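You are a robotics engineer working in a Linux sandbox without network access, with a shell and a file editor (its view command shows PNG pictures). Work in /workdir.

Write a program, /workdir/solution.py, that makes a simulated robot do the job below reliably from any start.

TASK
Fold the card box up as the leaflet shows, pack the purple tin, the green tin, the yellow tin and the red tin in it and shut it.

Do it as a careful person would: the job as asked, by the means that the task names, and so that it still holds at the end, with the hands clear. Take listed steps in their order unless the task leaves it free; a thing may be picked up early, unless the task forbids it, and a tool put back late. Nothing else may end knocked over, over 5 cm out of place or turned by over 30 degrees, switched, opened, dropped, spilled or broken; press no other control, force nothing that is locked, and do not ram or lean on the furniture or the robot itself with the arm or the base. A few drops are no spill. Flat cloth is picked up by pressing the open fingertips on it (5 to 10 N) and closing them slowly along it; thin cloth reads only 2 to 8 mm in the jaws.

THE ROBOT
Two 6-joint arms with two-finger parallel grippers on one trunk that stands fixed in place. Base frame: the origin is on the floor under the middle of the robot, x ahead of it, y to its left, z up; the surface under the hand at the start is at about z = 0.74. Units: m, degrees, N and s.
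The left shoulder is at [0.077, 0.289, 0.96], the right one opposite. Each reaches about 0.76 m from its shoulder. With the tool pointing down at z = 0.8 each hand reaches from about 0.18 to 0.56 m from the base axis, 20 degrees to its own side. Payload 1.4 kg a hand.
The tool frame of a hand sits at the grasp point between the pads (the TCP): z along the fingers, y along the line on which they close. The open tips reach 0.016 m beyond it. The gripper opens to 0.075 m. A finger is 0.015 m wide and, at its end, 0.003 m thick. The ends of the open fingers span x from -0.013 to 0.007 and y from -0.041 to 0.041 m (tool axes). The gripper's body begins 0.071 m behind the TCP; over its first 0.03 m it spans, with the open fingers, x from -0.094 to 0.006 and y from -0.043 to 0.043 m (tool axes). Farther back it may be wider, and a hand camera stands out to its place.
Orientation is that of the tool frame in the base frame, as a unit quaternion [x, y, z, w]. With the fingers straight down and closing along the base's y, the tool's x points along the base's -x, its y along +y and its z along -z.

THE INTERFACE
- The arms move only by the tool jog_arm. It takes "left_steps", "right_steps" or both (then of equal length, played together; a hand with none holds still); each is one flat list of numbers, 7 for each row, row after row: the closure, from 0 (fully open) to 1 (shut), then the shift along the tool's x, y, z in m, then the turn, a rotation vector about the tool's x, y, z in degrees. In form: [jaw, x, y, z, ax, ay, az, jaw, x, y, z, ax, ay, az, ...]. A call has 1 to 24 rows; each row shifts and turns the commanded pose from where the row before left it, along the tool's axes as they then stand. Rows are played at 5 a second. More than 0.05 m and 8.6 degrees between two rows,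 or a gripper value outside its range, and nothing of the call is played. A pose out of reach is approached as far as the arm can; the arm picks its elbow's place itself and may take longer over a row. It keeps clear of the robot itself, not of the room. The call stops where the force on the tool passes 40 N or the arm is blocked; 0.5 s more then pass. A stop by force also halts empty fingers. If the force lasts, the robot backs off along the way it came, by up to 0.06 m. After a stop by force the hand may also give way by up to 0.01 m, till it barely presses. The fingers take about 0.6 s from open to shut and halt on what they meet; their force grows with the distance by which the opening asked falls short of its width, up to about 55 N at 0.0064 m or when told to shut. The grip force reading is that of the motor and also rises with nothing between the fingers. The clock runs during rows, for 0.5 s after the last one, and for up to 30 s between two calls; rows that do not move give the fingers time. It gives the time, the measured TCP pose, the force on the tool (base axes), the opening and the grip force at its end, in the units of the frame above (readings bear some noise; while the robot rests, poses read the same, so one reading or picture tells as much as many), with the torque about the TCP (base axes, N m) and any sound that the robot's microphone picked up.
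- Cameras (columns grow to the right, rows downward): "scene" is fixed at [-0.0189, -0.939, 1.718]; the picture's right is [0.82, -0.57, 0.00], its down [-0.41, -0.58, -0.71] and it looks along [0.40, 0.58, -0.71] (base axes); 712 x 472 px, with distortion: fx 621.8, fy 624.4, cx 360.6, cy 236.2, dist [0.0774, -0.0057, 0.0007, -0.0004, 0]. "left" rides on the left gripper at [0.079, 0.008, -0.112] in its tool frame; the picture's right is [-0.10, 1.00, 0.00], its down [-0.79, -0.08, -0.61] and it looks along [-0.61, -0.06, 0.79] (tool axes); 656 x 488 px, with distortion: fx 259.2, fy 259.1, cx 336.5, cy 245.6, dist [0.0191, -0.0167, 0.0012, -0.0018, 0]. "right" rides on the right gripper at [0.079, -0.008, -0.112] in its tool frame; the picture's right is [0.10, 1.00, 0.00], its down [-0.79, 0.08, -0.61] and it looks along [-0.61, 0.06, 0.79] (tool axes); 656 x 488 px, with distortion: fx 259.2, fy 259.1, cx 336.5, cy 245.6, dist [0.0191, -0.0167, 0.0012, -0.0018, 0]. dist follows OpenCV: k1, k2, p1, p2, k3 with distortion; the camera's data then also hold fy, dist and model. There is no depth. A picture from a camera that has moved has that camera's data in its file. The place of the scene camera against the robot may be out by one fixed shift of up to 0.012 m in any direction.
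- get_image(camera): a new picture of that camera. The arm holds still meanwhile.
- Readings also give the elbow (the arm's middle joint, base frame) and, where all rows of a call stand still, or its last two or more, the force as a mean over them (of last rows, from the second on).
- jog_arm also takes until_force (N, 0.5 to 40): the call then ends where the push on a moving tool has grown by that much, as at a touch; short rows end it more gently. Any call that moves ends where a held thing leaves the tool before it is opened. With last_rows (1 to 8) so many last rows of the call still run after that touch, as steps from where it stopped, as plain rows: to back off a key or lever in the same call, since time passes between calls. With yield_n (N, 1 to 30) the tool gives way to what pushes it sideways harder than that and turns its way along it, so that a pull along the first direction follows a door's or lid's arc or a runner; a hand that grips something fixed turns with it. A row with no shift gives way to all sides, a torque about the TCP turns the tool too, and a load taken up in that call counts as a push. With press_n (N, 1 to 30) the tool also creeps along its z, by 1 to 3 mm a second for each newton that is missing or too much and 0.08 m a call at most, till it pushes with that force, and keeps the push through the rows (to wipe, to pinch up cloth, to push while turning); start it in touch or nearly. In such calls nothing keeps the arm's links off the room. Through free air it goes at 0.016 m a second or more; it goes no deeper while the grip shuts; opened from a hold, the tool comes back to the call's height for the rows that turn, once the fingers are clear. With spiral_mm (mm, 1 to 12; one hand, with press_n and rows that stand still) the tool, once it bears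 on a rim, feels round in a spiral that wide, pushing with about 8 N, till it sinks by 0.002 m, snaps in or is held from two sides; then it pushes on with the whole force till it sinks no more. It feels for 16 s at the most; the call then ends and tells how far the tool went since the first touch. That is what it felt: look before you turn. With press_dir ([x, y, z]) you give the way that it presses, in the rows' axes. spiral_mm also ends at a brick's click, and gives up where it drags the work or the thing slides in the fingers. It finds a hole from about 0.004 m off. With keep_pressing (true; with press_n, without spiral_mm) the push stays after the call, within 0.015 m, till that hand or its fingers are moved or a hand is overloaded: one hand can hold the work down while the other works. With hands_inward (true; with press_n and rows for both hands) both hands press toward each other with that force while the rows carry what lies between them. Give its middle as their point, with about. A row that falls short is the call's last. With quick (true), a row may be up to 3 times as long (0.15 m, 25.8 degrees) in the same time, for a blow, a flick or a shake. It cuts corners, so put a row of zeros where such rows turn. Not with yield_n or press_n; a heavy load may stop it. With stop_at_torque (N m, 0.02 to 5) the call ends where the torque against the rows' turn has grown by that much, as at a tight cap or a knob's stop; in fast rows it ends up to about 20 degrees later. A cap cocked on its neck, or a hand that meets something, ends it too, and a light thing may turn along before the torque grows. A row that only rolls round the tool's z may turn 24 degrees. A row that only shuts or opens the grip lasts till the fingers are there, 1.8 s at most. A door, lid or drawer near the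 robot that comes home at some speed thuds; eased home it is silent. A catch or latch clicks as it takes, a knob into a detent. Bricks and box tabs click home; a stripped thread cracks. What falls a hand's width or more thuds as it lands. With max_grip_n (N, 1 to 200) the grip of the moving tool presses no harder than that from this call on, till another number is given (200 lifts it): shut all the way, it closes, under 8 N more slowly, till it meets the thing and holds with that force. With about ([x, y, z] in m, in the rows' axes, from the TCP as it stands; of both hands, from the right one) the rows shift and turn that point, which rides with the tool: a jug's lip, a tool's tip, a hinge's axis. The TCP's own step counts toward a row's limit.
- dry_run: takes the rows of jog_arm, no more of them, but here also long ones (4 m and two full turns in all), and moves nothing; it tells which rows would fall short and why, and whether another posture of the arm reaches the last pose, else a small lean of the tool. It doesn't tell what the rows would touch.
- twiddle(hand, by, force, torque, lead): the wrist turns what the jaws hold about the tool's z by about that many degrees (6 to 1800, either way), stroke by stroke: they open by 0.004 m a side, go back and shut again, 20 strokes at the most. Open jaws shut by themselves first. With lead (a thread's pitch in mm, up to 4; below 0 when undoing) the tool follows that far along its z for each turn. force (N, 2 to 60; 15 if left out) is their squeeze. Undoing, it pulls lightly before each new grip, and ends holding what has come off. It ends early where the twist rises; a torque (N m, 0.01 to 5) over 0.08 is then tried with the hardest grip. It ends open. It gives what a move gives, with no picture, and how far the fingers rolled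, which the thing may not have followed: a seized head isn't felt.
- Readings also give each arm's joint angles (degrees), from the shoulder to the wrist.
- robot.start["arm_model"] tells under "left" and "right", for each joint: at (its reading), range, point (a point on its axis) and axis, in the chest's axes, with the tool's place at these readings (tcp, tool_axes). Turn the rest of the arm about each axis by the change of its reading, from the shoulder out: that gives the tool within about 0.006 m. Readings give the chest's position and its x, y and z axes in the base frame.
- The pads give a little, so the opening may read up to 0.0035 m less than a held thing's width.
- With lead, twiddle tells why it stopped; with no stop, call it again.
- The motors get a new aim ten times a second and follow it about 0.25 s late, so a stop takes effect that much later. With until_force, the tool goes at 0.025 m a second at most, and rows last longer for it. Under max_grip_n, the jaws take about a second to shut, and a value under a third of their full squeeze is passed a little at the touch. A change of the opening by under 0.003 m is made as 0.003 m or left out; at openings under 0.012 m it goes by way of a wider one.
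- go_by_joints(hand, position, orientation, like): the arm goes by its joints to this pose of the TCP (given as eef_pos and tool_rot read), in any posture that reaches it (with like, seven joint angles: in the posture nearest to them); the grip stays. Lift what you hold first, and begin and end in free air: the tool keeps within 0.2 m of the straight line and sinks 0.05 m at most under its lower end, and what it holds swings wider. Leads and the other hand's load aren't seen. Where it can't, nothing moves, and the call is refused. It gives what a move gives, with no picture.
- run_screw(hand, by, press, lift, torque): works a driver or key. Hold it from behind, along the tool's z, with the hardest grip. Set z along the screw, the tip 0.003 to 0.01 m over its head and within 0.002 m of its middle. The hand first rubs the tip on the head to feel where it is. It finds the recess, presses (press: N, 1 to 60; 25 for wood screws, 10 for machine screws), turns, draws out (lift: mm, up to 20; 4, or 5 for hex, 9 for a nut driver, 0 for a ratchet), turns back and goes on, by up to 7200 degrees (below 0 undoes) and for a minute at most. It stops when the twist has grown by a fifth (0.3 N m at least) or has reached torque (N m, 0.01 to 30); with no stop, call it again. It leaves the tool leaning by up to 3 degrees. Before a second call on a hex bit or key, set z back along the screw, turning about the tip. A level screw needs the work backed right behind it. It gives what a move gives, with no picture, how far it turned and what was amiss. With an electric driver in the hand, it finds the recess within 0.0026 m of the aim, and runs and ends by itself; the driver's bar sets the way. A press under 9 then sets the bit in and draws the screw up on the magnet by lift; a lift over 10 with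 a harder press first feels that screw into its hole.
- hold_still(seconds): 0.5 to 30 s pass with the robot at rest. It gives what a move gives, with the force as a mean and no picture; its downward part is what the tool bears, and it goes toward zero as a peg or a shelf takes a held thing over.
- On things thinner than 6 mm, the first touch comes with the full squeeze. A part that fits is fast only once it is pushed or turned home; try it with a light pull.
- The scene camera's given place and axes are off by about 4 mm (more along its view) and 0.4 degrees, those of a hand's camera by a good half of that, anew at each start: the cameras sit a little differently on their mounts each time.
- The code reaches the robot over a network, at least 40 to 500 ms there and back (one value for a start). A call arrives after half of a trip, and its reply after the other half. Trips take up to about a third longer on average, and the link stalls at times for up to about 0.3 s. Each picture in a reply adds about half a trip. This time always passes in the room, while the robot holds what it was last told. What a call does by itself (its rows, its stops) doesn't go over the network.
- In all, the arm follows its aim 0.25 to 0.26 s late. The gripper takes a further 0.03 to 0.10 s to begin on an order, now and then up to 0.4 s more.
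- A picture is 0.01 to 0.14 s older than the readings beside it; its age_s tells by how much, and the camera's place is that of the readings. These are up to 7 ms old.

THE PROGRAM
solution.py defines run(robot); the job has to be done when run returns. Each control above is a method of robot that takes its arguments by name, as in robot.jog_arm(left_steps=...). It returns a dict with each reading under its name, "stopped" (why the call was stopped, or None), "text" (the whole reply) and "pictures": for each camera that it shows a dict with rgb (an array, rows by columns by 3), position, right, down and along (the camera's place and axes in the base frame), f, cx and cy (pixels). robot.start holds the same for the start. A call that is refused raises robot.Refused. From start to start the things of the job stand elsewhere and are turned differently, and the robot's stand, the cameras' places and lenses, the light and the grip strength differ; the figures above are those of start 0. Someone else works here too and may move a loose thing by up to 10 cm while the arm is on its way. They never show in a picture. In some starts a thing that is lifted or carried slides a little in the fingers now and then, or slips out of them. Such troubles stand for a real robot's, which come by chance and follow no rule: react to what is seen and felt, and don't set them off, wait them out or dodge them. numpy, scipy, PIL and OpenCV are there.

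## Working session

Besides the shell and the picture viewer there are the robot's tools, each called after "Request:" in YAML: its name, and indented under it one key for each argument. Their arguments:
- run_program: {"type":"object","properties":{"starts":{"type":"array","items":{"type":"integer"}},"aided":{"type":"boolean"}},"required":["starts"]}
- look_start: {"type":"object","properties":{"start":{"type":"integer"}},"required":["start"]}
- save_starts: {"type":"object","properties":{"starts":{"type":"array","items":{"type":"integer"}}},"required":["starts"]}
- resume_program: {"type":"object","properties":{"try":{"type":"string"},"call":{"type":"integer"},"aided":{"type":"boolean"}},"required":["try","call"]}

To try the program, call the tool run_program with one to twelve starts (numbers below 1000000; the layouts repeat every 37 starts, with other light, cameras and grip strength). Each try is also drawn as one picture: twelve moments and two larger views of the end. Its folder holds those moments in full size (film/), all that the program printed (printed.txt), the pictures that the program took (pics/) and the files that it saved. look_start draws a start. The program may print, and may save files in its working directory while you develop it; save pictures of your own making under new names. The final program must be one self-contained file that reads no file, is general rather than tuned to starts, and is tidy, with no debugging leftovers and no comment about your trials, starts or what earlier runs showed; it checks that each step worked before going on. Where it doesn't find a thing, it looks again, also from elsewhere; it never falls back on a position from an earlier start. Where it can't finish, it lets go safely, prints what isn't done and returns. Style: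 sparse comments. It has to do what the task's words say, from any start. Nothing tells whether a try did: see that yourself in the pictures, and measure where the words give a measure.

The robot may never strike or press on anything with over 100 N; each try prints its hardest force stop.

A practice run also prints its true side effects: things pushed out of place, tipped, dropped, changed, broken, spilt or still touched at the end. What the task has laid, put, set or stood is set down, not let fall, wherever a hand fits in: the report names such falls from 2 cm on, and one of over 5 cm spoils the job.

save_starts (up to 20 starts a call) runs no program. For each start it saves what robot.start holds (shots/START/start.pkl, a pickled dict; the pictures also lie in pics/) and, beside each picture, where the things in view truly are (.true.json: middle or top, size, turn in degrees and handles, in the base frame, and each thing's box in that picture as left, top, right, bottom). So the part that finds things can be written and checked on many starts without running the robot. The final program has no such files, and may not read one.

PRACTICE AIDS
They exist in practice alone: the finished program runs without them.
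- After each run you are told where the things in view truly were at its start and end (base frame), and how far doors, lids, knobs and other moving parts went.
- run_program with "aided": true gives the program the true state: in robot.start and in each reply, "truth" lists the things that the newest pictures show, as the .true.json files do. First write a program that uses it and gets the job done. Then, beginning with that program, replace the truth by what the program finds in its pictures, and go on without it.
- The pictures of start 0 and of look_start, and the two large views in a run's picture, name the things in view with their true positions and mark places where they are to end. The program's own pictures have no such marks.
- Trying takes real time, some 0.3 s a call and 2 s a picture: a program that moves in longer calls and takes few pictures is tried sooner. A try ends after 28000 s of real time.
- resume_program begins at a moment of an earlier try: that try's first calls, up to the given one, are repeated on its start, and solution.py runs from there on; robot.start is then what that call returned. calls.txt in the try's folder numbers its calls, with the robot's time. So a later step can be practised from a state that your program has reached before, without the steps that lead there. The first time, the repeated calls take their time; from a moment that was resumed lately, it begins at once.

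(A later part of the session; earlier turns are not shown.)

```bash
cd /workdir; cat src/a_kin.py src/b_box.py
```

```text
"""Folds the card box, packs the four tins and shuts the lid. Lengths are in mm, angles in degrees."""
import re
from collections import namedtuple
from contextlib import suppress
from functools import cached_property, partial

import cv2
import numpy as np
from scipy.optimize import least_squares
from scipy.sparse.csgraph import dijkstra
from scipy.spatial.distance import cdist
from scipy.spatial.transform import Rotation

HANDS = ('left', 'right')
OTHER = {'left': 'right', 'right': 'left'}
SIDE = {'left': 1, 'right': -1}
TABLE = 740.0


class Trouble(Exception):
    pass


class Unreachable(Trouble):
    pass


# Poses are 4 x 4 matrices; most of these functions also take stacks of them.

def sin(a):
    return np.sin(np.radians(a))


def cos(a):
    return np.cos(np.radians(a))


def atan(y, x):
    return np.degrees(np.arctan2(y, x))


def shift(x=0.0, y=0.0, z=0.0):
    p = np.stack(np.broadcast_arrays(x, y, z), -1)
    T = np.tile(np.eye(4), p.shape[:-1] + (1, 1))
    T[..., :3, 3] = p
    return T


def turn(i, j, angle):
    T = np.tile(np.eye(4), np.shape(angle) + (1, 1))
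    T[..., i, i] = T[..., j, j] = cos(angle)
    T[..., j, i], T[..., i, j] = sin(angle), -sin(angle)
    return T


def rx(angle):
    return turn(1, 2, angle)


def ry(angle):
    return turn(2, 0, angle)


def rz(angle):
    return turn(0, 1, angle)


inv, norm = np.linalg.inv, np.linalg.norm


def frame(R, p):
    T = shift(*p)
    T[:3, :3] = R
    return T


def twist(v):
    return frame(Rotation.from_rotvec(v[3:], degrees=True).as_matrix(), v[:3])


def untwist(T):
    return np.r_[T[:3, 3], Rotation.from_matrix(T[:3, :3]).as_rotvec(degrees=True)]


def apply(T, points):
    points = np.asarray(points, float)
    out = np.atleast_2d(points) @ np.swapaxes(T[..., :3, :3], -1, -2) + T[..., None, :3, 3]
    return out[..., 0, :] if points.ndim == 1 else out


def flatten(T):
    return shift(T[0, 3], T[1, 3], TABLE) @ rz(yaw_of(T))


def grid(*axes):
    """All combinations of the values, one column for each axis."""
    return [a.reshape(-1, 1) for a in np.meshgrid(*axes, indexing='ij')]


def along(T, *vector):
    return (T[..., :3, :3] @ np.stack(np.broadcast_arrays(*vector), -1)[..., None].astype(float))[..., 0]


def placed(R, point):
    """Poses turned as R that have this point of the tool at R's origin."""
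    return R @ shift(*np.moveaxis(-np.asarray(point, float), -1, 0))


def yaw_of(T):
    return atan(T[..., 1, 0], T[..., 0, 0])


DOWN = ry(180)


def ori(roll=0, tilt=0, toward=0):
    """Fingers down, rolled about the vertical, then the tips leaned by tilt toward a heading."""
    return rz(toward) @ ry(-tilt) @ rz(roll - toward) @ DOWN


# The arms. Joint angles are in the right arm's sense for both.

UPPER, FORE, FORE_BEND, WRIST = 264.0, np.hypot(245, 60), atan(60, 245), 74.0
TOOL = ry(90) @ shift(43.9, 0, 166.3)
LOWEST = np.array([-148, -88, 2, -88, -88, -118])
HIGHEST = np.array([148, 118, 175, 88, 88, 118])
STIFFNESS = np.array([5760.0, 6110, 4890, 244, 244, 192])
STICTION = np.array([0.08, 0.2, 0.1, 0.4, 0.42, 0.5])
FLEX = np.array([0.25, 0.38, 0.38, 0.18, 0.18, 0.05])
GAPE = 75.0
TIP = np.array([0, 0, 16.0])


def shoulder(hand):
    return shift(60, 300 * SIDE[hand], 960)


def chain(hand, q):
    """The frame of each joint, and the tool's."""
    q = np.moveaxis(q, -1, 0)
    frames = [shoulder(hand) @ rz(q[0])]
    for link in (shift(20) @ ry(q[1]), shift(z=UPPER) @ ry(q[2]), shift(-60, 0, 245) @ ry(q[3] - 90),
                 shift(WRIST) @ rz(-q[4]), rx(q[5]), TOOL):
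        frames.append(frames[-1] @ link)
    return frames


def fk(hand, q):
    return chain(hand, q)[-1]


def ik(hand, T):
    """Joint angles for a tool pose, and how far the wrist is within full stretch."""
    hub = inv(shoulder(hand)) @ T @ inv(TOOL)
    x, y, z = np.moveaxis(hub[..., :3, 3], -1, 0)
    yaw = atan(y, x)
    M = rz(-yaw) @ hub
    pitch = (atan(-M[..., 2, 0], M[..., 0, 0]) + 90) % 360 - 90
    swing = -np.degrees(np.arcsin(np.clip(M[..., 1, 0], -1, 1)))
    M = rz(swing) @ ry(-pitch) @ M
    r, z = np.hypot(x, y) - 20 - WRIST * cos(pitch), z + WRIST * sin(pitch)
    bend = np.degrees(np.arccos(np.clip((r * r + z * z - UPPER ** 2 - FORE ** 2) / (2 * UPPER * FORE), -1, 1)))
    lift, elbow = atan(r, z) - atan(FORE * sin(bend), UPPER + FORE * cos(bend)), bend + FORE_BEND
    q = np.stack([yaw, lift, elbow, pitch + 90 - lift - elbow, swing, atan(M[..., 2, 1], M[..., 1, 1])], -1)
    return q, UPPER + FORE - np.hypot(r, z)


def compliance(hand, q, point):
    """How far each joint yields for each newton along x, y and z at a point of the tool."""
    frames = chain(hand, q)
    place = (frames[-1] @ shift(*np.moveaxis(point, -1, 0)))[..., :3, 3]
    levers = [sign * np.cross(F[..., :3, axis], place - F[..., :3, 3])
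              for F, axis, sign in zip(frames, (2, 1, 1, 1, 2, 0), (1, 1, 1, 1, -1, 1))]
    return np.stack(levers, -2) / STIFFNESS[:, None]


def tool_pose(reply, hand):
    return frame(Rotation.from_quat(reply[hand + '_tool_rot']).as_matrix(), np.multiply(reply[hand + '_eef_pos'], 1000))


def camera_pose(picture):
    u, _, v = np.linalg.svd(np.array([picture['right'], picture['down'], picture['along']], float).T)
    return frame(u @ v, np.multiply(picture['position'], 1000))


# A hand as balls: x, y, z, radius, and with which finger (-1, 0, 1) the ball moves.
FINGER = [(14, 1.8, (5, -1, -6)), (8, 2.5, (4.5, -4, -12)), (0, 3.2, (4, -7, -18)), (-9, 4.5, (2.5, -12, -26)),
          (-20, 6, (1, -12, -24, -36)), (-33, 8.5, (-1.5, -18, -34, -50)), (-52, 12, (-5, -28, -51, -74))]
BALLS = np.array([(x, s * r, z, r, s) for z, r, xs in FINGER for x in xs for s in (-1, 1)]
                 + [(x, y, -72 if y else -85, 14, 0) for x in (-7, -44, -81) for y in (-30, 0, 30)]
                 + [(-44, 0, z, 31, 0) for z in (-105, -135, -166)] + [(79, 0, -125, 22, 0), (35, 0, -115, 18, 0)])
RADII = np.r_[BALLS[:, 3], [42] * 3, [40] * 7]
FROM_TIP = np.r_[norm(BALLS[:, [0, 2]] - TIP[[0, 2]], axis=1), [200] * 10]
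BULKY = RADII > 8
ON_FINGER = np.r_[BALLS[:, 4] != 0, [False] * 10]


def balls(hand, q, width):
    frames = chain(hand, q)
    tool = frames[-1]
    spread = (np.asarray(width)[..., None] / 2 * BALLS[:, 4])[..., None] * tool[..., None, :3, 1]
    wrist = apply(frames[3], [(WRIST, 0, 50), (35, 0, 50), (0, 0, 0)])
    fore = apply(frames[2], [(-60, 0, z) for z in (200, 150, 100, 50)] + [(0, 0, 0)])
    upper = apply(frames[1], [(0, 0, 200), (0, 0, 130)])
    return np.concatenate([apply(tool, BALLS[:, :3]) + spread, wrist, fore, upper], -2)


# The blank lying flat: origin under the middle of the base, y toward the front wall, card from z = 0 to 3.

Panel = namedtuple('Panel', 'parent hinge heading outline')
CARD, WALL, TIN_RADIUS, TIN_HEIGHT, LEAFLET_LEAN = 3.0, 86.5, 27.5, 20.0, 19.0


def mirrored(half):
    return half + [(-x, y) for x, y in reversed(half)]


def blank():
    panels = {
        'base': Panel(None, (0, 0), 0, mirrored([(86.5, -86.5), (86.5, 86.5)])),
        'front': Panel('base', (0, 86.5), 90, mirrored([(88, 86.5), (88, 137.5)])),
        'top': Panel('front', (0, 137.5), 90, mirrored([(83, 137.5), (83, 144.4)])),
        'inner': Panel('top', (0, 144.4), 90, mirrored([(82, 144.4), (80.5, 194.5)])),
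        'back': Panel('base', (0, -86.5), -90, mirrored([(88, -137.7), (88, -86.5)])),
        'lid': Panel('back', (0, -137.7), -90, mirrored([(81.7, -301), (81.7, -137.7)])),
        'tuck': Panel('lid', (0, -301), -90, mirrored([(65, -344.5), (76, -301)]))}
    ear = [(89.5, 83.2), (135.7, 83.2), (135.7, 124), (125.5, 143.4), (89.5, 143.4)]
    wing = [(81.7, -294.5), (124.3, -279.5), (124.3, -191), (120, -183), (113, -170), (104, -159), (93, -149), (81.7, -144)]
    for s, end in ((-1, 'near '), (1, 'far ')):
        heading = 90 - 90 * s
        for name, parent, hinge, out, outline in (
                ('side', 'base', (86.5, 0), heading, [(86.5, -83.5), (137.7, -83.5), (137.7, 83.5), (86.5, 83.5)]),
                ('front ear', end + 'side', (112.6, 83.2), 90, ear),
                ('back ear', end + 'side', (112.6, -83.2), -90, [(x, -y) for x, y in reversed(ear)]),
                ('wing', 'lid', (81.7, -235), heading, wing)):
            panels[end + name] = Panel(parent, (s * hinge[0], hinge[1]), out, [(s * x, y) for x, y in outline[::s]])
    return panels


PANELS = blank()
CREASES = {name: shift(*p.hinge, CARD / 2) @ rz(p.heading) for name, p in PANELS.items()}
LENGTHS = {name: apply(inv(CREASES[name]), np.c_[p.outline, np.zeros(len(p.outline))])[:, 0].max() for name, p in PANELS.items()}
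Solid = namedtuple('Solid', 'pose half rounding')


def family(*names):
    """These panels and all that hang on them."""
    children = [name for name, panel in PANELS.items() if panel.parent in names]
    return names + (family(*children) if children else ())


class Box:
    def __init__(self, pose, angles=None):
        self.pose = pose
        self.angles = {name: 0.0 for name in PANELS} | (angles or {})

    def but(self, angles):
        return Box(self.pose, self.angles | angles)

    def pick(self, index):
        """Of angles that differ between ways and along them, the indexed part."""
        return Box(self.pose, {name: np.atleast_2d(a)[index if len(np.atleast_2d(a)) > 1 else (slice(None),) + index[1:]] if np.ndim(a) else a
                               for name, a in self.angles.items()})

    def panel(self, name):
        """Takes a panel's points from the flat blank to where they are now."""
        if name is None:
            return self.pose
        return self.crease(name) @ ry(-np.asarray(self.angles[name])) @ inv(CREASES[name])

    def crease(self, name):
        """On the crease: x outward in the plane of the panel it hangs on, z to the side that it folds to."""
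        return self.panel(PANELS[name].parent) @ CREASES[name]

    def solids(self):
        out = {}
        for name, panel in PANELS.items():
            low, high = np.min(panel.outline, 0), np.max(panel.outline, 0)
            out[name] = Solid(self.panel(name) @ shift(*(low + high) / 2, CARD / 2), np.r_[high - low, CARD] / 2, 0)
        return out


def distance(solid, points):
    d = np.abs(apply(inv(solid.pose), points)) - solid.half
    across = np.hypot(np.maximum(d[..., 0], 0), np.maximum(d[..., 1], 0)) - solid.rounding
    return np.hypot(np.maximum(across, 0), np.maximum(d[..., 2], 0)) + np.minimum(np.maximum(across, d[..., 2]), 0)


def tin_solid(place):
    return Solid(shift(*place[:2], place[2] + TIN_HEIGHT / 2), np.array([0, 0, TIN_HEIGHT / 2]), TIN_RADIUS)


def leaflet_solid(foot):
    return Solid(foot @ ry(LEAFLET_LEAN) @ shift(40, 0, 140), np.array([40, 230, 141]), 0)


def wall_solid(y):
    """Keeps the arm from what stands beyond the table's right end."""
    return Solid(shift(370, y - 200, 1000), np.array([600, 200, 500]), 0)


BOARD = Solid(shift(0, 0, 858), np.array([165, 480, 40]), 0)
FIXTURES = {'table': Solid(shift(400, 0, TABLE - 100), np.array([2000, 2000, 100]), 0), 'board': BOARD._replace(half=BOARD.half - [20, 0, 0])}
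```

```bash
cd /workdir; cat src/d_rig.py
```

```text
# Spread of what is calibrated: joint offsets, the camera's mount, the arm's foot.
CAL_SPREAD = np.r_[[3.5] * 6, [1.5] * 3, [0.23] * 3, [4] * 3, [0.57] * 3]
Step = namedtuple('Step', 'pose width force point', defaults=(None, np.zeros(3), TIP))


class Arm:
    """One arm's readings, and the model that turns them into true poses."""

    def __init__(self, hand, reply):
        self.hand, self.cal = hand, np.zeros(18)
        self.sag, self.way = np.zeros(6), np.zeros(6)
        self.read(reply)
        self.resync()
        self.step, self.gape, self.astray = Step(self.command), GAPE, False
        self.lens = reply['pictures'][hand]
        self.mount = inv(self.command) @ camera_pose(self.lens)

    def read(self, reply):
        self.q = ik(self.hand, tool_pose(reply, self.hand))[0]
        self.force = -np.array(reply.get(self.hand + '_mean force', reply[self.hand + '_wrist_force']))
        self.width, self.posture = reply[self.hand + '_grip_width'] * 1000, reply[self.hand + '_joint angles']
        self.squeeze = reply[self.hand + '_gripper_force']  #d

    def resync(self):
        self.command, self.aim = fk(self.hand, self.q), self.q - self.sag

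    def foot(self, cal):
        return shoulder(self.hand) @ twist(cal[12:]) @ inv(shoulder(self.hand))

    def true(self, q, cal=None):
        cal = self.cal if cal is None else cal
        return self.foot(cal) @ fk(self.hand, q + cal[:6])

    def camera(self, q, cal=None):
        cal = self.cal if cal is None else cal
        return self.true(q, cal) @ self.mount @ twist(cal[6:12])

    def solve(self, T):
        q, slack = ik(self.hand, inv(self.foot(self.cal)) @ T)
        return q - self.cal[:6], slack

    def balls(self, q, width):
        return apply(self.foot(self.cal), balls(self.hand, q + self.cal[:6], width))

    @property
    def strain(self):
        return ik(self.hand, self.command)[0] - self.sag - self.q

    @property
    def links(self):
        """Joint angles with the flex that lies beyond the encoders."""
        return self.q - FLEX * (self.strain - np.clip(self.strain, -STICTION, STICTION))

    @property
    def pose(self):
        return self.true(self.links)

    @property
    def goal(self):
        return self.true(self.aim)

    def loaded(self, q, force, point):
        """The joint command under which the arm stands at q and exerts the force."""
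        return q + self.sag + (1 + FLEX) * (compliance(self.hand, q, point) @ np.asarray(force, float)[..., None])[..., 0]

    def rows(self, step):
        q = self.solve(step.pose)[0]
        self.way = np.clip(self.way + (q - self.aim) / (0.5 * STICTION), -1, 1)
        self.step, self.aim, self.gape = step, q, self.gape if step.width is None else float(np.clip(step.width, 0, GAPE))
        target = fk(self.hand, self.loaded(q, step.force, step.point) + 0.7 * self.way * STICTION)
        change = untwist(inv(self.command) @ target)
        rows = []
        for left in range(1 + int(max(norm(change[:3]) / 45, norm(change[3:]) / 8.4)), 0, -1):
            change = untwist(inv(self.command) @ target) / left
            self.command = self.command @ twist(change)
            rows.append([1 - self.gape / GAPE, *change[:3] / 1000, *change[3:]])
        return rows


def between(A, B, pace=25.0, point=TIP):
    """Poses that take a point of the tool along a straight line from A to B."""
    change = untwist(inv(A @ shift(*point)) @ B @ shift(*point))
    count = 1 + int(max(norm(change[:3]) / pace, norm(change[3:]) / 7))
    return [A @ shift(*point) @ twist(change * (i + 1) / count) @ shift(*-point) for i in range(count)]


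def reach(q):
    return np.minimum(np.minimum(q - LOWEST, HIGHEST - q).min(-1) / 8, (q[..., 2] - FORE_BEND - 12) / 10)


def off_trunk(hand, q, width):
    return (distance(BOARD, balls(hand, q, width)) - RADII - 7).min(-1) / 12


def apart(ours, theirs):
    """The room between each of our ways and each of theirs."""
    radii = [np.resize(RADII[BULKY], bulk.shape[2]) for bulk in (ours, theirs)]
    gaps = [[(cdist(a[k], theirs[:, k].reshape(-1, 3)) - radii[0][:, None]).min(0).reshape(len(theirs), -1) for k in (0, 1)] for a in ours]
    return ((np.array(gaps) - radii[1]).min((1, 3)) - 6) / 20


def rows_of(conditions, rows, count):
    return {key: value[rows] if np.ndim(value) > 1 and len(value) == count else value for key, value in conditions.items()}


def merit(score, cost):
    return np.minimum(score, 1) + 0.2 * score - cost - 10 * (score < 0.1)


def shortlist(score, cost, count):
    order = np.argsort(-merit(score, np.ravel(cost)))
    return order[score[order] > 0.05][:count]


class Rig:
    """Both arms, what stands around them, and moves that keep clear of it."""

    def __init__(self, robot):
        self.robot = robot
        self.arms = {hand: Arm(hand, robot.start) for hand in HANDS}
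        self.box, self.tins, self.fixtures = None, {}, dict(FIXTURES)
        self.heard, self.busy, self.laden, self.merits, self.setbacks = '', {}, set(), [], 0

    def call(self, name, **args):
        reply = getattr(self.robot, name)(**args)
        if 'left_eef_pos' in reply:
            for arm in self.arms.values():
                arm.read(reply)
        self.heard += ''.join(line for line in reply.get('text', '').splitlines() if line.startswith('heard'))
        return reply

    def play(self, hand, steps, **options):
        """Card that slides out of the jaws stops a call, too, but does no harm."""
        arm = self.arms[hand]
        rows = [(i, row) for i, step in enumerate(steps) for row in arm.rows(step)]
        for first in range(0, len(rows), 24):
            reply = self.call('jog_arm', **{hand + '_steps': [x for _, row in rows[first:first + 24] for x in row]}, **options)
            if reply['stopped'] or 'out of reach' in reply['text']:
                print(' slid' if 'left the tool' in reply['text'] else 'STOP', hand, (reply['stopped'] or [l for l in reply['text'].split('\n') if 'out of reach' in l][0])[:20 if 'left the tool' in reply['text'] else 200])  #d
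                if 'left the tool' not in reply['text']: self.stopped(hand, steps, rows, first, reply)  #d
                arm.resync()
                for each in self.arms.values():
                    each.astray = True
                slid = re.search(r'row (\d+).*left the tool', reply['stopped'] or '')
                if slid and hand not in self.laden:
                    other = self.arms[OTHER[hand]]
                    if other.step.force[2] < -8 < other.force[2]:
                        print('  slack', other.force.round())  #d
                        other.resync()
                        self.play(other.hand, [other.step] * 3)
                    return self.play(hand, steps[rows[min(first + int(slid[1]), len(rows)) - 1][0]:], **options)
                raise Trouble(f'the {hand} arm was stopped')

    def move(self, hand, pose, width=None, force=np.zeros(3), point=TIP, pace=25.0, rest=1, **options):
        poses = between(self.arms[hand].goal, pose, pace, point)
        self.play(hand, [Step(T, width, force, point) for T in poses + [pose] * rest], **options)

    def rate(self, hand, poses, width, force=None, point=TIP, box=None, touch=()):
        """For each row of poses: 1 or more if all are in easy reach and well clear, below 0 if not possible."""
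        arm = self.arms[hand]
        q, slack = arm.solve(poses)
        pushed = q if force is None else arm.loaded(q, force, point)
        score = np.minimum(np.minimum(reach(q), reach(pushed)), np.minimum(slack / 10, 1.5)).min(-1)
        live = score > 0
        if live.any():
            width = np.broadcast_to(width, slack.shape)[live]
            clear = self.clearance(arm.balls(q[live], width), (box or self.box).pick((live,)), touch)
            score[live] = np.minimum(score[live], np.minimum(clear, off_trunk(hand, pushed[live], width)).min(-1))
        return score

    def clearance(self, centres, box, touch):
        need = np.minimum(0.2 * FROM_TIP, 20)
        solids = self.fixtures | {name: tin_solid(place) for name, place in self.tins.items()} | box.solids()
        score = np.full(centres.shape[:-2], 1.5)
        for name, solid in solids.items():
            gap = distance(solid, centres) - RADII
            if name in touch:
                gap = np.where(ON_FINGER, np.inf, gap / need)
            elif name == 'table':
                gap = np.where(FROM_TIP > 15, gap / need, np.inf)
            else:
                gap = gap / (need + 4)
            score = np.minimum(score, gap.min(-1))
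        return score

    def bulk(self, hand, poses, width, force=None, point=TIP, **_):
        """For each row of poses, the arm's larger balls where they truly are and where the robot is told to put them."""
        arm = self.arms[hand]
        q = arm.solve(poses)[0]
        told = balls(hand, q if force is None else arm.loaded(q, force, point), width)
        return np.stack([arm.balls(q, width), told], 1)[..., BULKY, :].reshape(len(poses), 2, -1, 3)

    def room(self, hand, bulk):
        other = self.arms[OTHER[hand]]
        told = balls(other.hand, ik(other.hand, other.command)[0], other.width)
        return apart(bulk, np.array([[other.balls(other.links, other.width), told]])[..., BULKY, :])[:, 0]

    def shaken(self, cost):
        """After a setback, another of the good ways gets its turn."""
        return cost + 0.5 * bool(self.setbacks) * np.random.default_rng(self.setbacks).random(np.shape(cost))

    def choose(self, hands, poses, width, cost, what, **conditions):
        """The best of these hands and its best row of poses."""
        scores = np.array([self.rate(hand, poses, width, **conditions) for hand in hands])
        merits = merit(scores, np.ravel(self.shaken(cost)))
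        best = np.unravel_index(np.argmax(merits), merits.shape)
        self.planned(what, scores[best], np.ravel(cost)[best[1]], hands[best[0]])  #d
        if scores[best] < 0.05:
            raise Unreachable('found no way to ' + what)
        self.merits.append(merits[best])
        return hands[best[0]], best[1]

    def go(self, hand, pose, width=None):
        """Goes through free air; the other hand makes way if it has to."""
        other, way = OTHER[hand], self.route(hand, pose, width)
        if other not in self.busy and (way is None or self.room(hand, self.bulk(hand, np.array([way]), GAPE))[0] < 2):
            self.park(other)
            way = self.route(hand, pose, width)
        self.travel(hand, way, width)

    def park(self, hand):
        pose = shift(280, 330 * SIDE[hand], 960) @ DOWN
        if abs(untwist(inv(pose) @ self.arms[hand].goal)).max() > 15:
            self.travel(hand, self.route(hand, pose))

    def travel(self, hand, way, width=None):
        arm = self.arms[hand]
        if way is None:
            raise Trouble(f'found no way for the {hand} hand to move')
        self.play(hand, [Step(T, width) for T in way + way[-1:] * 2])
        if arm.astray or abs(arm.aim - arm.q).max() > 2:
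            print('  astray', hand, arm.astray, (arm.aim - arm.q).round(1))  #d
            # Rows are relative, so after a stop the commanded pose is set anew.
            with suppress(self.robot.Refused):
                quaternion = Rotation.from_matrix(arm.command[:3, :3]).as_quat()
                self.call('go_by_joints', hand=hand, position=list(arm.command[:3, 3] / 1000), orientation=list(quaternion), like=list(arm.posture))
                self.play(hand, [Step(way[-1])] * 2)
                arm.astray = False
            print('  astray', hand, arm.astray, (arm.aim - arm.q).round(1))  #d
        arm.sag = np.clip(arm.sag + 0.5 * (arm.aim - arm.q), -0.8, 0.8)

    def route(self, hand, pose, width=None):
        """The shortest clear way through raised, withdrawn and random poses, or None."""
        arm = self.arms[hand]
        width = max(arm.gape if width is None else width, arm.width)
        ends = np.array([arm.goal, pose])
        q = arm.solve(ends)[0]
        along_way, turned, x, y, z = np.random.default_rng(0).random((5, 70, 1))
        spots = arm.true(q[0] + (q[1] - q[0]) * np.clip(2 * turned[:, 0, None] - 0.5, 0, 1))
        spots[:, :3, 3] = ends[0, :3, 3] + (ends[1] - ends[0])[:3, 3] * along_way + np.c_[200 * x - 110, (260 * y - 40) * SIDE[hand], 170 * z]
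        near = [shift(z=d) @ ends for d in (30, 70, 130)] + [ends @ shift(z=-d) for d in (30, 70)]
        nodes = np.vstack([q, arm.solve(np.concatenate(near + [spots]))[0]])

        def margins(q):
            true = arm.balls(q, width)
            room = self.room(hand, np.stack([true, balls(hand, q, width)], 1)[..., BULKY, :])
            return np.min([reach(q), self.clearance(true, self.box, ()), off_trunk(hand, q, width), room - 0.2], 0)

        def span(a, b):
            return norm((a - b) * [7, 7, 6, 3, 3, 2], axis=-1)

        scores = margins(nodes)
        wanted = np.minimum(scores[:2], 0.8) - 0.1
        nodes = nodes[(scores > 0.5) | (np.arange(len(nodes)) < 2) | ((np.arange(len(nodes)) < 12) & (scores > wanted.min()))]
        cost, worst = span(nodes[:, None], nodes) + 40, {}
        for _ in range(80):
            before = dijkstra(cost, indices=1, return_predecessors=True)[1]
            path = [0]
            while path[-1] != 1:
                path.append(before[path[-1]])
            legs = [tuple(sorted(leg)) for leg in zip(path, path[1:])]
            if all(leg in worst for leg in legs):
                break
            for a, b in set(legs) - set(worst):
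                q = np.linspace(nodes[a], nodes[b], 3 + int(span(nodes[a], nodes[b]) / 18))
                need = np.minimum(0.8, (wanted + span(q[:, None], nodes[:2]) / 150).min(1))
                lack = np.maximum(need - margins(q), 0)
                worst[a, b] = lack.max()
                cost[a, b] = cost[b, a] = cost[a, b] + 3000 * lack.max() ** 2 + 100 * lack.sum()
        lack = max(worst.get(leg, 9) for leg in legs)
        if lack > 0.2: print('  route', hand, 'lack %.2f' % lack, wanted.round(2))  #d
        if lack > 0.6:
            return None
        way = []
        for a, b in zip(nodes[path], nodes[path[1:]]):
            way += list(arm.true(np.linspace(a, b, 1 + len(between(arm.true(a), arm.true(b), 35)))[1:]))
        return way

    def land(self, hand, pose, point=TIP):
        """Lowers the hand till it touches; tells how much higher than in the pose that was."""
        arm = self.arms[hand]
        self.move(hand, shift(z=7) @ pose, pace=7, rest=2)
        free = arm.force[2]
        for height in (3.5, 1.5, -0.5, -2.5, -5, -8, -12):
            self.move(hand, shift(z=height) @ pose, rest=2)
            if arm.force[2] < free - 3.5:
                print('  land', hand, height, 'F %.1f -> %.1f' % (free, arm.force[2]), (apply(arm.pose, point) - apply(pose, point)).round(1))  #d
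                return apply(arm.pose, point)[2] - apply(pose, point)[2]
        raise Trouble(f'the {hand} hand felt nothing under it')

    def follow(self, hand, steps, bias=np.zeros(3)):
        """Plays the steps two at a time, pushing harder or less as the soft wrist lags or leads."""
        arm = self.arms[hand]
        for k in range(0, len(steps), 2):
            part = [step._replace(force=step.force + bias) for step in steps[k:k + 2]]
            self.play(hand, part + part[-1:])
            lag = apply(part[-1].pose, part[-1].point) - apply(arm.pose, part[-1].point)
            bias = np.clip(bias + 0.15 * lag, -5, 5)
            self.trace(hand, k, part[-1], lag)  #d
            if norm(lag) > 20:
                raise Trouble(f'the {hand} hand is held up')
        return bias

    def withdraw(self):
        """Takes both hands off whatever they touch."""
        for hand in sorted(HANDS, key=lambda hand: self.busy.get(hand) == 'holds'):
            arm = self.arms[hand]
            self.busy.pop(hand, None)
            with suppress(Trouble):
                self.play(hand, [Step(arm.pose, arm.width + 12)] * 3, max_grip_n=200)
                ways = shift(0, np.array([0, 0, 0, 0, 15]) * SIDE[hand], np.array([40, 40, 20, 0, 25])) @ arm.pose @ shift(z=np.array([-20, 0, -30, -45, 0]))
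                score = np.minimum(self.rate(hand, ways[:, None], arm.gape), self.room(hand, self.bulk(hand, ways[:, None], arm.gape)))
                self.move(hand, ways[np.argmax(np.minimum(score, 0.5))], pace=12)
```

```bash
cd /workdir; sed -n 1,250p src/f_acts.py
```

```text
def toe(R):
    """The lowest point of the shut fingertips, in the tool's frame."""
    return np.stack(np.broadcast_arrays(-0.5 + 7.5 * np.clip(-R[..., 2, 0] / 0.09, -1, 1), 0, 16), -1)


def table_of(rows, stage):
    """The columns of a table, read between its rows."""
    return [np.interp(stage, np.arange(len(rows)), column) for column in np.transpose(rows)]


Task = namedtuple('Task', 'hand poses cost conditions')
HOLD_GAPE, ABOVE = 50.0, shift(z=28)
FLAT_PANELS = ('base', 'front', 'top', 'back', 'lid')
ROLL = ('front', 'top', 'inner', 'near front ear', 'far front ear')
SIDES = ('near side', 'far side')
LATCHED = dict(zip(ROLL + SIDES, (90, 93, 87, 90, 90, 90, 90)))
# For each kind of flap: where along its crease it is swept and at which leans of the tool; where the blank is pinned meanwhile.
UPRIGHT = [-15, -8, -3, 3, 10]
SWEEPS = {'side': ([-50, -30, -10], UPRIGHT, [-30, -10, 10], [-10, 15, 40, 60]), 'inner': ([-15, 15], [-28, -35, -20], [-30, 0, 30], [100, 110]),
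          'wing': ([-25, -5, 15, 30], UPRIGHT, [-25, 0, 25], [-200, -180, -160]), 'tuck': ([-30, 0, 30], UPRIGHT, [-25, 0, 25], [-200, -180, -160])}
# The front wall's three angles; then the tool's tilt, its opening, the fingertip's overlap and its push inward and up.
ROLLING = np.array([(0, 0, 0, 35, 0, 26, 0, 0), (0, 0, 0, 35, 0, 26, 0.7, 0.3), (8, 5, 55, 35, 0, 33, 2.3, 1.4), (30, 6, 56, 35, 0, 33, 3.3, 1.5),
                    (52, 6, 57, 35, 10, 31, 3.5, 0.2), (63, 6, 60, 36, 38, 23, 3.2, -0.7), (70, 7, 64, 38, 48, 16, 2.8, -1.4),
                    (78, 8, 70, 36, 46, 14, 2.3, -2.5), (86, 12, 84, 27, 40, 14, 0.7, -5), (88, 30, 105, 15, 29, 15, 1, -5.5),
                    (90, 45, 120, 3, 16, 16, 1.5, -3), (90, 58, 118, 0, 15, 10, 0, 0)], float)
# The back wall's and the lid's angles; the fingertip's place along the lid, its distance from it and its push; the tool's tilt.
SHUTTING = np.array([(0, 0, 205, 42, 0, 38), (0, 0, 160, 34, 0, 38), (50, 3, 135, 12, 0.5, 38), (68, 6, 115, 2, 1, 38), (84, 10, 95, 1, 1.5, 38),
                     (90, 28, 80, 1, 2.5, 38), (90, 47, 72, 0, 3, 34), (90, 69, 70, 0, 3.5, 25), (90, 81, 70, 0, 11, 20), (90, 93, 70, 0, 11, 10)], float)


class Hands(Lookout):
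    """The single folds and moves. Each is planned for the box as it now lies, yields, and is carried out when resumed."""

    def ground(self, name):
        """As the crease's frame, but on the underside of the card."""
        return self.box.but({'top': 0}).crease(name) @ shift(z=-CARD / 2)

    def holds(self, hand, xs, ys, push, box=None):
        """Ways to press on the blank with both fingertips."""
        x, y, roll, tilt = grid(xs, ys, np.arange(-180, 180, 30), [-55, -45, -35, -25, -12, 0, 12, 25, 35, 45, 55])
        R = self.box.pose @ shift(x, y, CARD) @ rz(roll) @ ry(tilt) @ DOWN
        conditions = dict(width=HOLD_GAPE, force=np.array([0, 0, -push]), point=toe(R), touch=FLAT_PANELS, box=box)
        return Task(hand, placed(R, toe(R)), abs(tilt) / 150 + 20 * ~self.on_table(R[..., :3, 3], 25), conditions)

    def extent(self, task, rows):
        """The arm's bulk along these rows of the task and above their start."""
        return np.concatenate([self.bulk(task.hand, task.poses[rows], **rows_of(task.conditions, rows, len(task.poses))),
                               self.bulk(task.hand, ABOVE @ task.poses[rows, :1], HOLD_GAPE)], 2)

    def pair(self, work, hold, what, lever=None):
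        """The best way for one hand to work while the other holds."""
        work, hold = (task._replace(cost=self.shaken(task.cost)) for task in (work, hold))
        scores = [np.minimum(self.rate(task.hand, task.poses, **task.conditions), 0.1 + reach(self.arms[task.hand].solve(ABOVE @ task.poses[:, 0])[0]))
                  for task in (work, hold)]
        a, b = shortlist(scores[0], work.cost, 240 // work.poses.shape[1]), shortlist(scores[1], hold.cost, 400)
        if len(a) == 0 or len(b) == 0:
            raise Unreachable(f'found no way for the {(hold if len(a) else work).hand} hand to {what}')
        gap = apart(self.extent(work, a), self.extent(hold, b))
        score = np.minimum(gap, np.minimum.outer(scores[0][a], scores[1][b]))
        cost = work.cost[a] + hold.cost[b].T + (lever(a, b) if lever else 0)
        i, j = np.unravel_index(np.argmax(merit(score, cost)), score.shape)
        self.planned(what, score[i, j], cost[i, j], 'work %.2f hold %.2f gap %.2f' % (scores[0][a[i]], scores[1][b[j]], gap[i, j]))  #d
        if score[i, j] < 0.05:
            raise Unreachable(f'found no room for both hands to {what}')
        self.merits.append(merit(score, cost)[i, j])
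        return a[i], hold.poses[b[j], 0]

    def approach(self, hand, pose, width):
        self.go(hand, pose, width)
        self.busy[hand] = 'works'
        return self.look(hand)

    def hold(self, hand, pose, push, side=np.zeros(3), height=25):
        arm, point = self.arms[hand], toe(pose)
        self.go(hand, shift(z=height) @ pose, HOLD_GAPE)
        self.land(hand, pose, point)
        self.busy[hand] = 'holds'
        pose = shift(*(apply(arm.pose, point) - apply(pose, point))) @ pose
        force = np.array([0, 0, -0.7 * push])
        for share in (0, 1):
            self.play(hand, [Step(pose, None, force + share * side, point)] * 3)
            force[2] -= np.clip(push + arm.force[2], -10, 10)
        print('  hold', hand, apply(inv(self.box.pose) @ arm.pose, point).round(), 'tilt %.0f' % np.degrees(np.arccos(-pose[2, 2])), arm.force.round())  #d

    def let_go(self, hand, rise=30):
        arm = self.arms[hand]
        self.busy.pop(hand, None)
        self.play(hand, [Step(arm.goal)] + [Step(T) for T in between(arm.goal, shift(z=rise) @ arm.goal)])

    def pry(self, name):
        """Starts a flat flap off the table: one fingertip presses behind the crease, the other pad turns the edge up."""
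        G, length, touch = self.ground(name), LENGTHS[name], family(name) + (PANELS[name].parent, 'front')
        spots, leans = ([-15, 0, 15], [27, 32, 37]) if name == 'inner' else ([-25, 0, 25], [17, 22, 27, 32])
        v, facing, cant, most = grid(spots, [-1, 1], [-25, -12, 0, 12, 25], leans)
        lean = np.linspace(0, 1, 3) * (most + 3) - 3
        R = G @ shift(length - 69, v, CARD) @ ry(-lean) @ rx(cant) @ rz(90 * facing) @ DOWN
        heel = toe(R[:, :1]) + facing[..., None] * [0, 40, 0]
        cost = abs(cant) / 60 + (max(leans) - most) / 30 + abs(v) / 500 + 20 * ~self.on_table((G @ shift(length, v))[..., :3, 3], 16)
        hand, i = self.choose(HANDS, placed(R, heel), GAPE, cost, 'start the ' + name, touch=touch, force=along(G, -np.array([0, 5, 5]), 0, -28), point=heel)
        arm, v, facing, cant, most, corner = self.arms[hand], v[i, 0], facing[i, 0], cant[i, 0], most[i, 0], heel[i, 0] * [1, 0, 1]
        yield
        self.park(OTHER[hand])
        print('  v', v, 'facing', facing, 'cant', cant, 'most', most)  #d

        def inner(width):
            return corner + [0, facing * (width / 2 + 2.5), 0]

        def at(u, z, lean, point):
            return placed(G @ shift(u, v, z) @ ry(-lean) @ rx(cant) @ rz(90 * facing) @ DOWN, point)

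        def bear(leans, width, gape, **options):
            self.play(hand, [Step(at(u, CARD, lean, inner(width)), gape, along(G, *force), inner(width)) for lean in leans], **options)

        outer = corner - [0, facing * GAPE / 2, 0]
        G = self.approach(hand, at(length + 8, 30, -3.5, outer), GAPE) @ G
        G = shift(z=self.land(hand, at(length + 8, 0, -3.5, outer), outer)) @ G
        u, v = apply(inv(G) @ arm.pose, inner(GAPE))[:2]
        force = np.array([0, 0, -20.0])
        for _ in range(2):
            bear([-2.8] * 3, GAPE, GAPE)
            force[2] -= np.clip(31 + arm.force[2], -10, 10)
        # Each new limit makes the jaws take up their slack.
        widths = []  #d
        for n, lean in enumerate((-2.8, -2.7, -2.5, -2.2, -1.8)):
            before = arm.width
            bear([lean] * 5, min(length - u, GAPE), 0, max_grip_n=11 + n % 2)
            widths.append(arm.width)  #d
            if before - 0.8 < arm.width < length - u:
                break
        for n, lean in enumerate(np.arange(2, most + 1, 5)):
            force[0] = -np.clip(lean + 1, 0, 5)
            force[2] -= 0.5 * np.clip(31 + arm.force[2], -6, 6)
            bear([lean - 3.3, lean - 1.6, lean, lean], arm.width, 0, max_grip_n=9.5 + n % 2 * 0.5)
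            widths.append(arm.width)  #d
            if arm.width < 35:
                break
        print('  u %.1f' % u, np.round(widths), self.state('scene'))  #d
        u, t = apply(inv(G) @ arm.pose, inner(arm.width))[0], np.linspace(0, 1, 9)[1:]
        easing = zip(lean * (1 - t) + 8 * t, np.interp(t, (0, 0.5), (arm.width, GAPE)), 0.7 * force * np.c_[(1 - t) ** 2, 0 * t, 1 - t * t])
        steps = [Step(at(u, CARD, lean, inner(width)), width, along(G, *push), inner(width)) for lean, width, push in easing]
        self.play(hand, steps + [Step(at(u, 30, 8, inner(GAPE)))] * 2, max_grip_n=200)

    def sweep(self, name, most):
        """One hand sweeps a started flap over while the other pins the panel that it hangs on."""
        hand, length, parent, G = 'left' if name == 'inner' else 'right', LENGTHS[name], PANELS[name].parent, self.ground(name)
        rest, high, s = self.box.angles[name], 0.6 * length, np.sign(PANELS[name].hinge[0])

        def face(angle, r=length):
            return np.array([r * cos(angle) + 1.5 * sin(angle), 1.5 + r * sin(angle) - 1.5 * cos(angle)])

        # The fingertip's distance from the crease and its height; its push inward and down.
        low = np.clip(face(rest)[1] - 16, 2, high)
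        under = face(rest)[1] - low
        way = [(face(rest)[0] + 12, low, 0, 0)] + [(face(rest)[0] + 1, low, push, 0) for push in (1, 3, 4.5)]
        way += [(*(face(a) + [2, -under]), 5, 0) for a in np.arange(rest + 6, 75, 6) if face(a)[1] - under < high]
        way += [(u, high, 5, 0) for u in np.arange(way[-1][0] - 7, -0.05 * length, -7)]
        way += [(*face(a, min(0.74 * length, high / sin(a))), 5.5 * sin(a), -6 * cos(a)) for a in np.linspace(106, most, 2 + int((most - 106) / 10))]
        way = np.array(way)
        back = [(u, z, 0.4 * push, 0) for u, z, push, _ in way[:3:-1] if u < 8] + [(15, high + 3, 0, 0), (25, 45, 0, 0), (25, 70, 0, 0)]
        spots, leans, xs, ys = SWEEPS[name.split()[-1]]
        v, facing, lean, cant, wide = grid((s or 1) * np.array(spots), [-1, 1], leans, [-35, -20, -10, 0, 10, 20, 35], [0, 1])
        R = ry(-lean) @ rx(cant) @ rz(90 * facing) @ DOWN

        def steps(rows, i=slice(None)):
            u, z, push, down = np.transpose(rows)
            gape = wide[i] * np.interp(u, (-30, 0, 35), (14, 35, GAPE))
            nose = toe(G @ R[i]) + (facing[i] * np.where(wide[i], -gape / 2, 3))[..., None] * [0, 1, 0]
            return placed(G @ shift(u, v[i], z) @ R[i], nose), gape, along(G, -push, 0, -down), nose

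        poses, gape, force, nose = steps(way[[0, 3, np.argmin(abs(way[:, 0] - 8)), -1]])
        conditions = dict(width=gape, force=force, point=nose, touch=family(name) + (parent,), box=self.box.but({name: np.array([rest, rest, 80, most])}))
        cost = (cant / 40) ** 2 + abs(lean - leans[0]) / 60 - 0.15 * wide + 9 * wide * (low - GAPE * sin(lean) < 6)
        hold = self.holds(OTHER[hand], (s or 1) * np.array(xs), ys, 25, self.box.but({name: most}) if name == 'inner' else None)
        spot = apply(inv(G) @ hold.poses[:, 0], TIP)
        i, pose = self.pair(Task(hand, poses, cost, conditions), hold, 'fold the ' + name, lambda a, b: abs(v[a] - spot[b, 1]) / 200 - spot[b, 0] / 400)
        yield
        print('  v', v[i], 'facing', facing[i], 'lean', lean[i], 'cant', cant[i], 'wide', wide[i])  #d
        G = self.approach(hand, shift(z=35) @ poses[i, 0], gape[i, 0]) @ G
        self.hold(OTHER[hand], pose, 25, along(G, 2, 0, 0))
        there, home = ([Step(*step) for step in zip(*steps(rows, i))] for rows in (way, back))
        self.play(hand, [Step(shift(z=z) @ there[0].pose) for z in (16, 6)] + there[:5])
        bias = self.follow(hand, there[5:] + there[-1:] * 2)
        print('  over', self.state('scene'))  #d
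        # A crease that has been worked hard springs back less.
        for _ in range(2 * (parent == 'base')):
            self.play(hand, home[:6] + [step._replace(force=step.force + bias) for step in there[-6:] + there[-1:]])
            force = there[-1].force + bias
            for _ in range(2):
                force = force + along(G, 0.2, 0, 1) * -np.clip(23 + self.arms[hand].force[2], -7, 7)
                self.play(hand, [there[-1]._replace(force=force)] * 3)
            print('  worked', self.state('scene'), self.arms[hand].force.round(), force.round())  #d
        self.play(hand, home)
        self.let_go(OTHER[hand])

    def fold_ear(self, name, most):
        """One finger sweeps the ear round while the other stays outside the side; the jaws then close on both."""
        side, front = PANELS[name].parent, 'front' in name
        hand, rest = 'left' if front else 'right', self.box.angles[name]
        box = self.box.but({side: max(self.box.angles[side], 85)})
        E = box.crease(name)
        inward = -np.sign(E[2, 1])
        H = E @ rx(90 * inward)
        angles = np.r_[rest - 24, rest - 12, np.linspace(rest, most, 17)]
        x = 42 * cos(angles) + 1.5 * sin(angles)
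        y = 42 * sin(angles) - 1.5 * cos(angles) - np.interp(angles, (70, 100), (5, 0))
        gape = np.maximum(y + np.interp(angles, (118, 142), (25, 2.5)), 14)
        tilt, swing, cant = grid([30, 36, 42, 50], [-24, -12, 0, 12, 24], [-10, 0, 10])
        point = np.stack(np.broadcast_arrays(-8, -inward * gape / 2, 16), -1)
        poses = placed(H @ shift(x, inward * y, 0) @ rz(swing * np.interp(angles, (60, 130), (1, 0.3))) @ rx(cant) @ ori(180, tilt, 180), point)
        push = np.interp(angles, (rest - 12, rest + 10, max(100, rest + 11), 140), (0, 0.8, 0.8, 0))
        force = along(H, -push * sin(angles), inward * push * cos(angles), 0)
        key = np.arange(0, len(angles), 3)
        conditions = dict(width=gape[key], force=force[key], point=point[key], touch=(name, side), box=box.but({name: np.maximum(angles[key], rest)}))
        cost = abs(tilt - 44) / 30 + abs(swing) / 60 + abs(cant) / 30
        hold = self.holds(OTHER[hand], [-30, 0, 30], [-30, -65, -112] if front else [20, 50], 20)
        i, pose = self.pair(Task(hand, poses[:, key], cost, conditions), hold, 'fold the ' + name)
        yield
        print('  tilt', tilt[i], 'swing', swing[i], 'cant', cant[i])  #d
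        fix = self.approach(hand, shift(z=45) @ poses[i, 0], gape[0])
        steps = [Step(*step) for step in zip(fix @ poses[i], gape, force, point)]
        self.hold(OTHER[hand], pose, 20)
        self.play(hand, [Step(shift(z=20) @ steps[0].pose), steps[0]])
        self.follow(hand, steps + steps[-1:])
        print('  over', self.state(hand))  #d
        back = [step._replace(force=np.zeros(3)) for step, angle in zip(steps, angles) if angle > 70][::-1]
        self.play(hand, back + [Step(shift(z=z) @ back[-1].pose) for z in (0, 20, 45)])
        self.let_go(OTHER[hand])

    def roll_front(self):
        """One finger rolls the front wall up and over the ears, then the other backs it from outside."""
        hand, G = 'left', self.ground('front')
        stage = np.arange(0.75, len(ROLLING) - 0.9, 0.25)
        *angles, tilt, gape, overlap, push, lift = table_of(ROLLING, stage)
        angles = [np.maximum(a, self.box.angles[name]) for name, a in zip(ROLL, angles)]
        edge = apply(inv(G) @ self.box.but(dict(zip(ROLL, angles))).panel('inner'), [0, 194.5, 0])
        heading = np.maximum(sum(angles), 102 - tilt)
        u = edge[:, 0] - overlap * cos(heading) + np.interp(heading, (150, 200), (3, 0)) + 12 * (stage < 1)
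        z = np.maximum(edge[:, 2] - overlap * sin(heading), 5)
        v, facing, first, last = grid([-35, -15, 15, 35], [-1, 1], [-25, -12, 0, 12, 25], [-45, -34, -22, 0, 22, 34, 45])
        R = G @ shift(u, v, z) @ ry(tilt) @ rx(first + (last - first) * np.clip(1 + (stage - stage[-1]) / 1.5, 0, 1)) @ rz(90 * facing) @ DOWN
        point = (facing * gape / 2)[..., None] * [0, 1, 0] + TIP
        poses, force = placed(R, point), along(G, -push, 0, lift)
        key = np.arange(1, len(stage), 4)
        box = self.box.but({name: a[key] for name, a in zip(ROLL, angles)})
        roll = Task(hand, poses[:, key], abs(first) / 60 + abs(last) / 250 + abs(v) / 250,
                    dict(width=gape[key], force=force[key], point=point[:, key], box=box, touch=ROLL + ('base',)))
        cost = roll.cost + np.clip(1 - self.rate(hand, roll.poses, **roll.conditions), 0, None)[:, None] * 2
        i, press = self.pair(Task(hand, poses[:, -1:], cost, dict(width=15, touch=ROLL + ('base',))), self.ridge(), 'press the tabs home')
```

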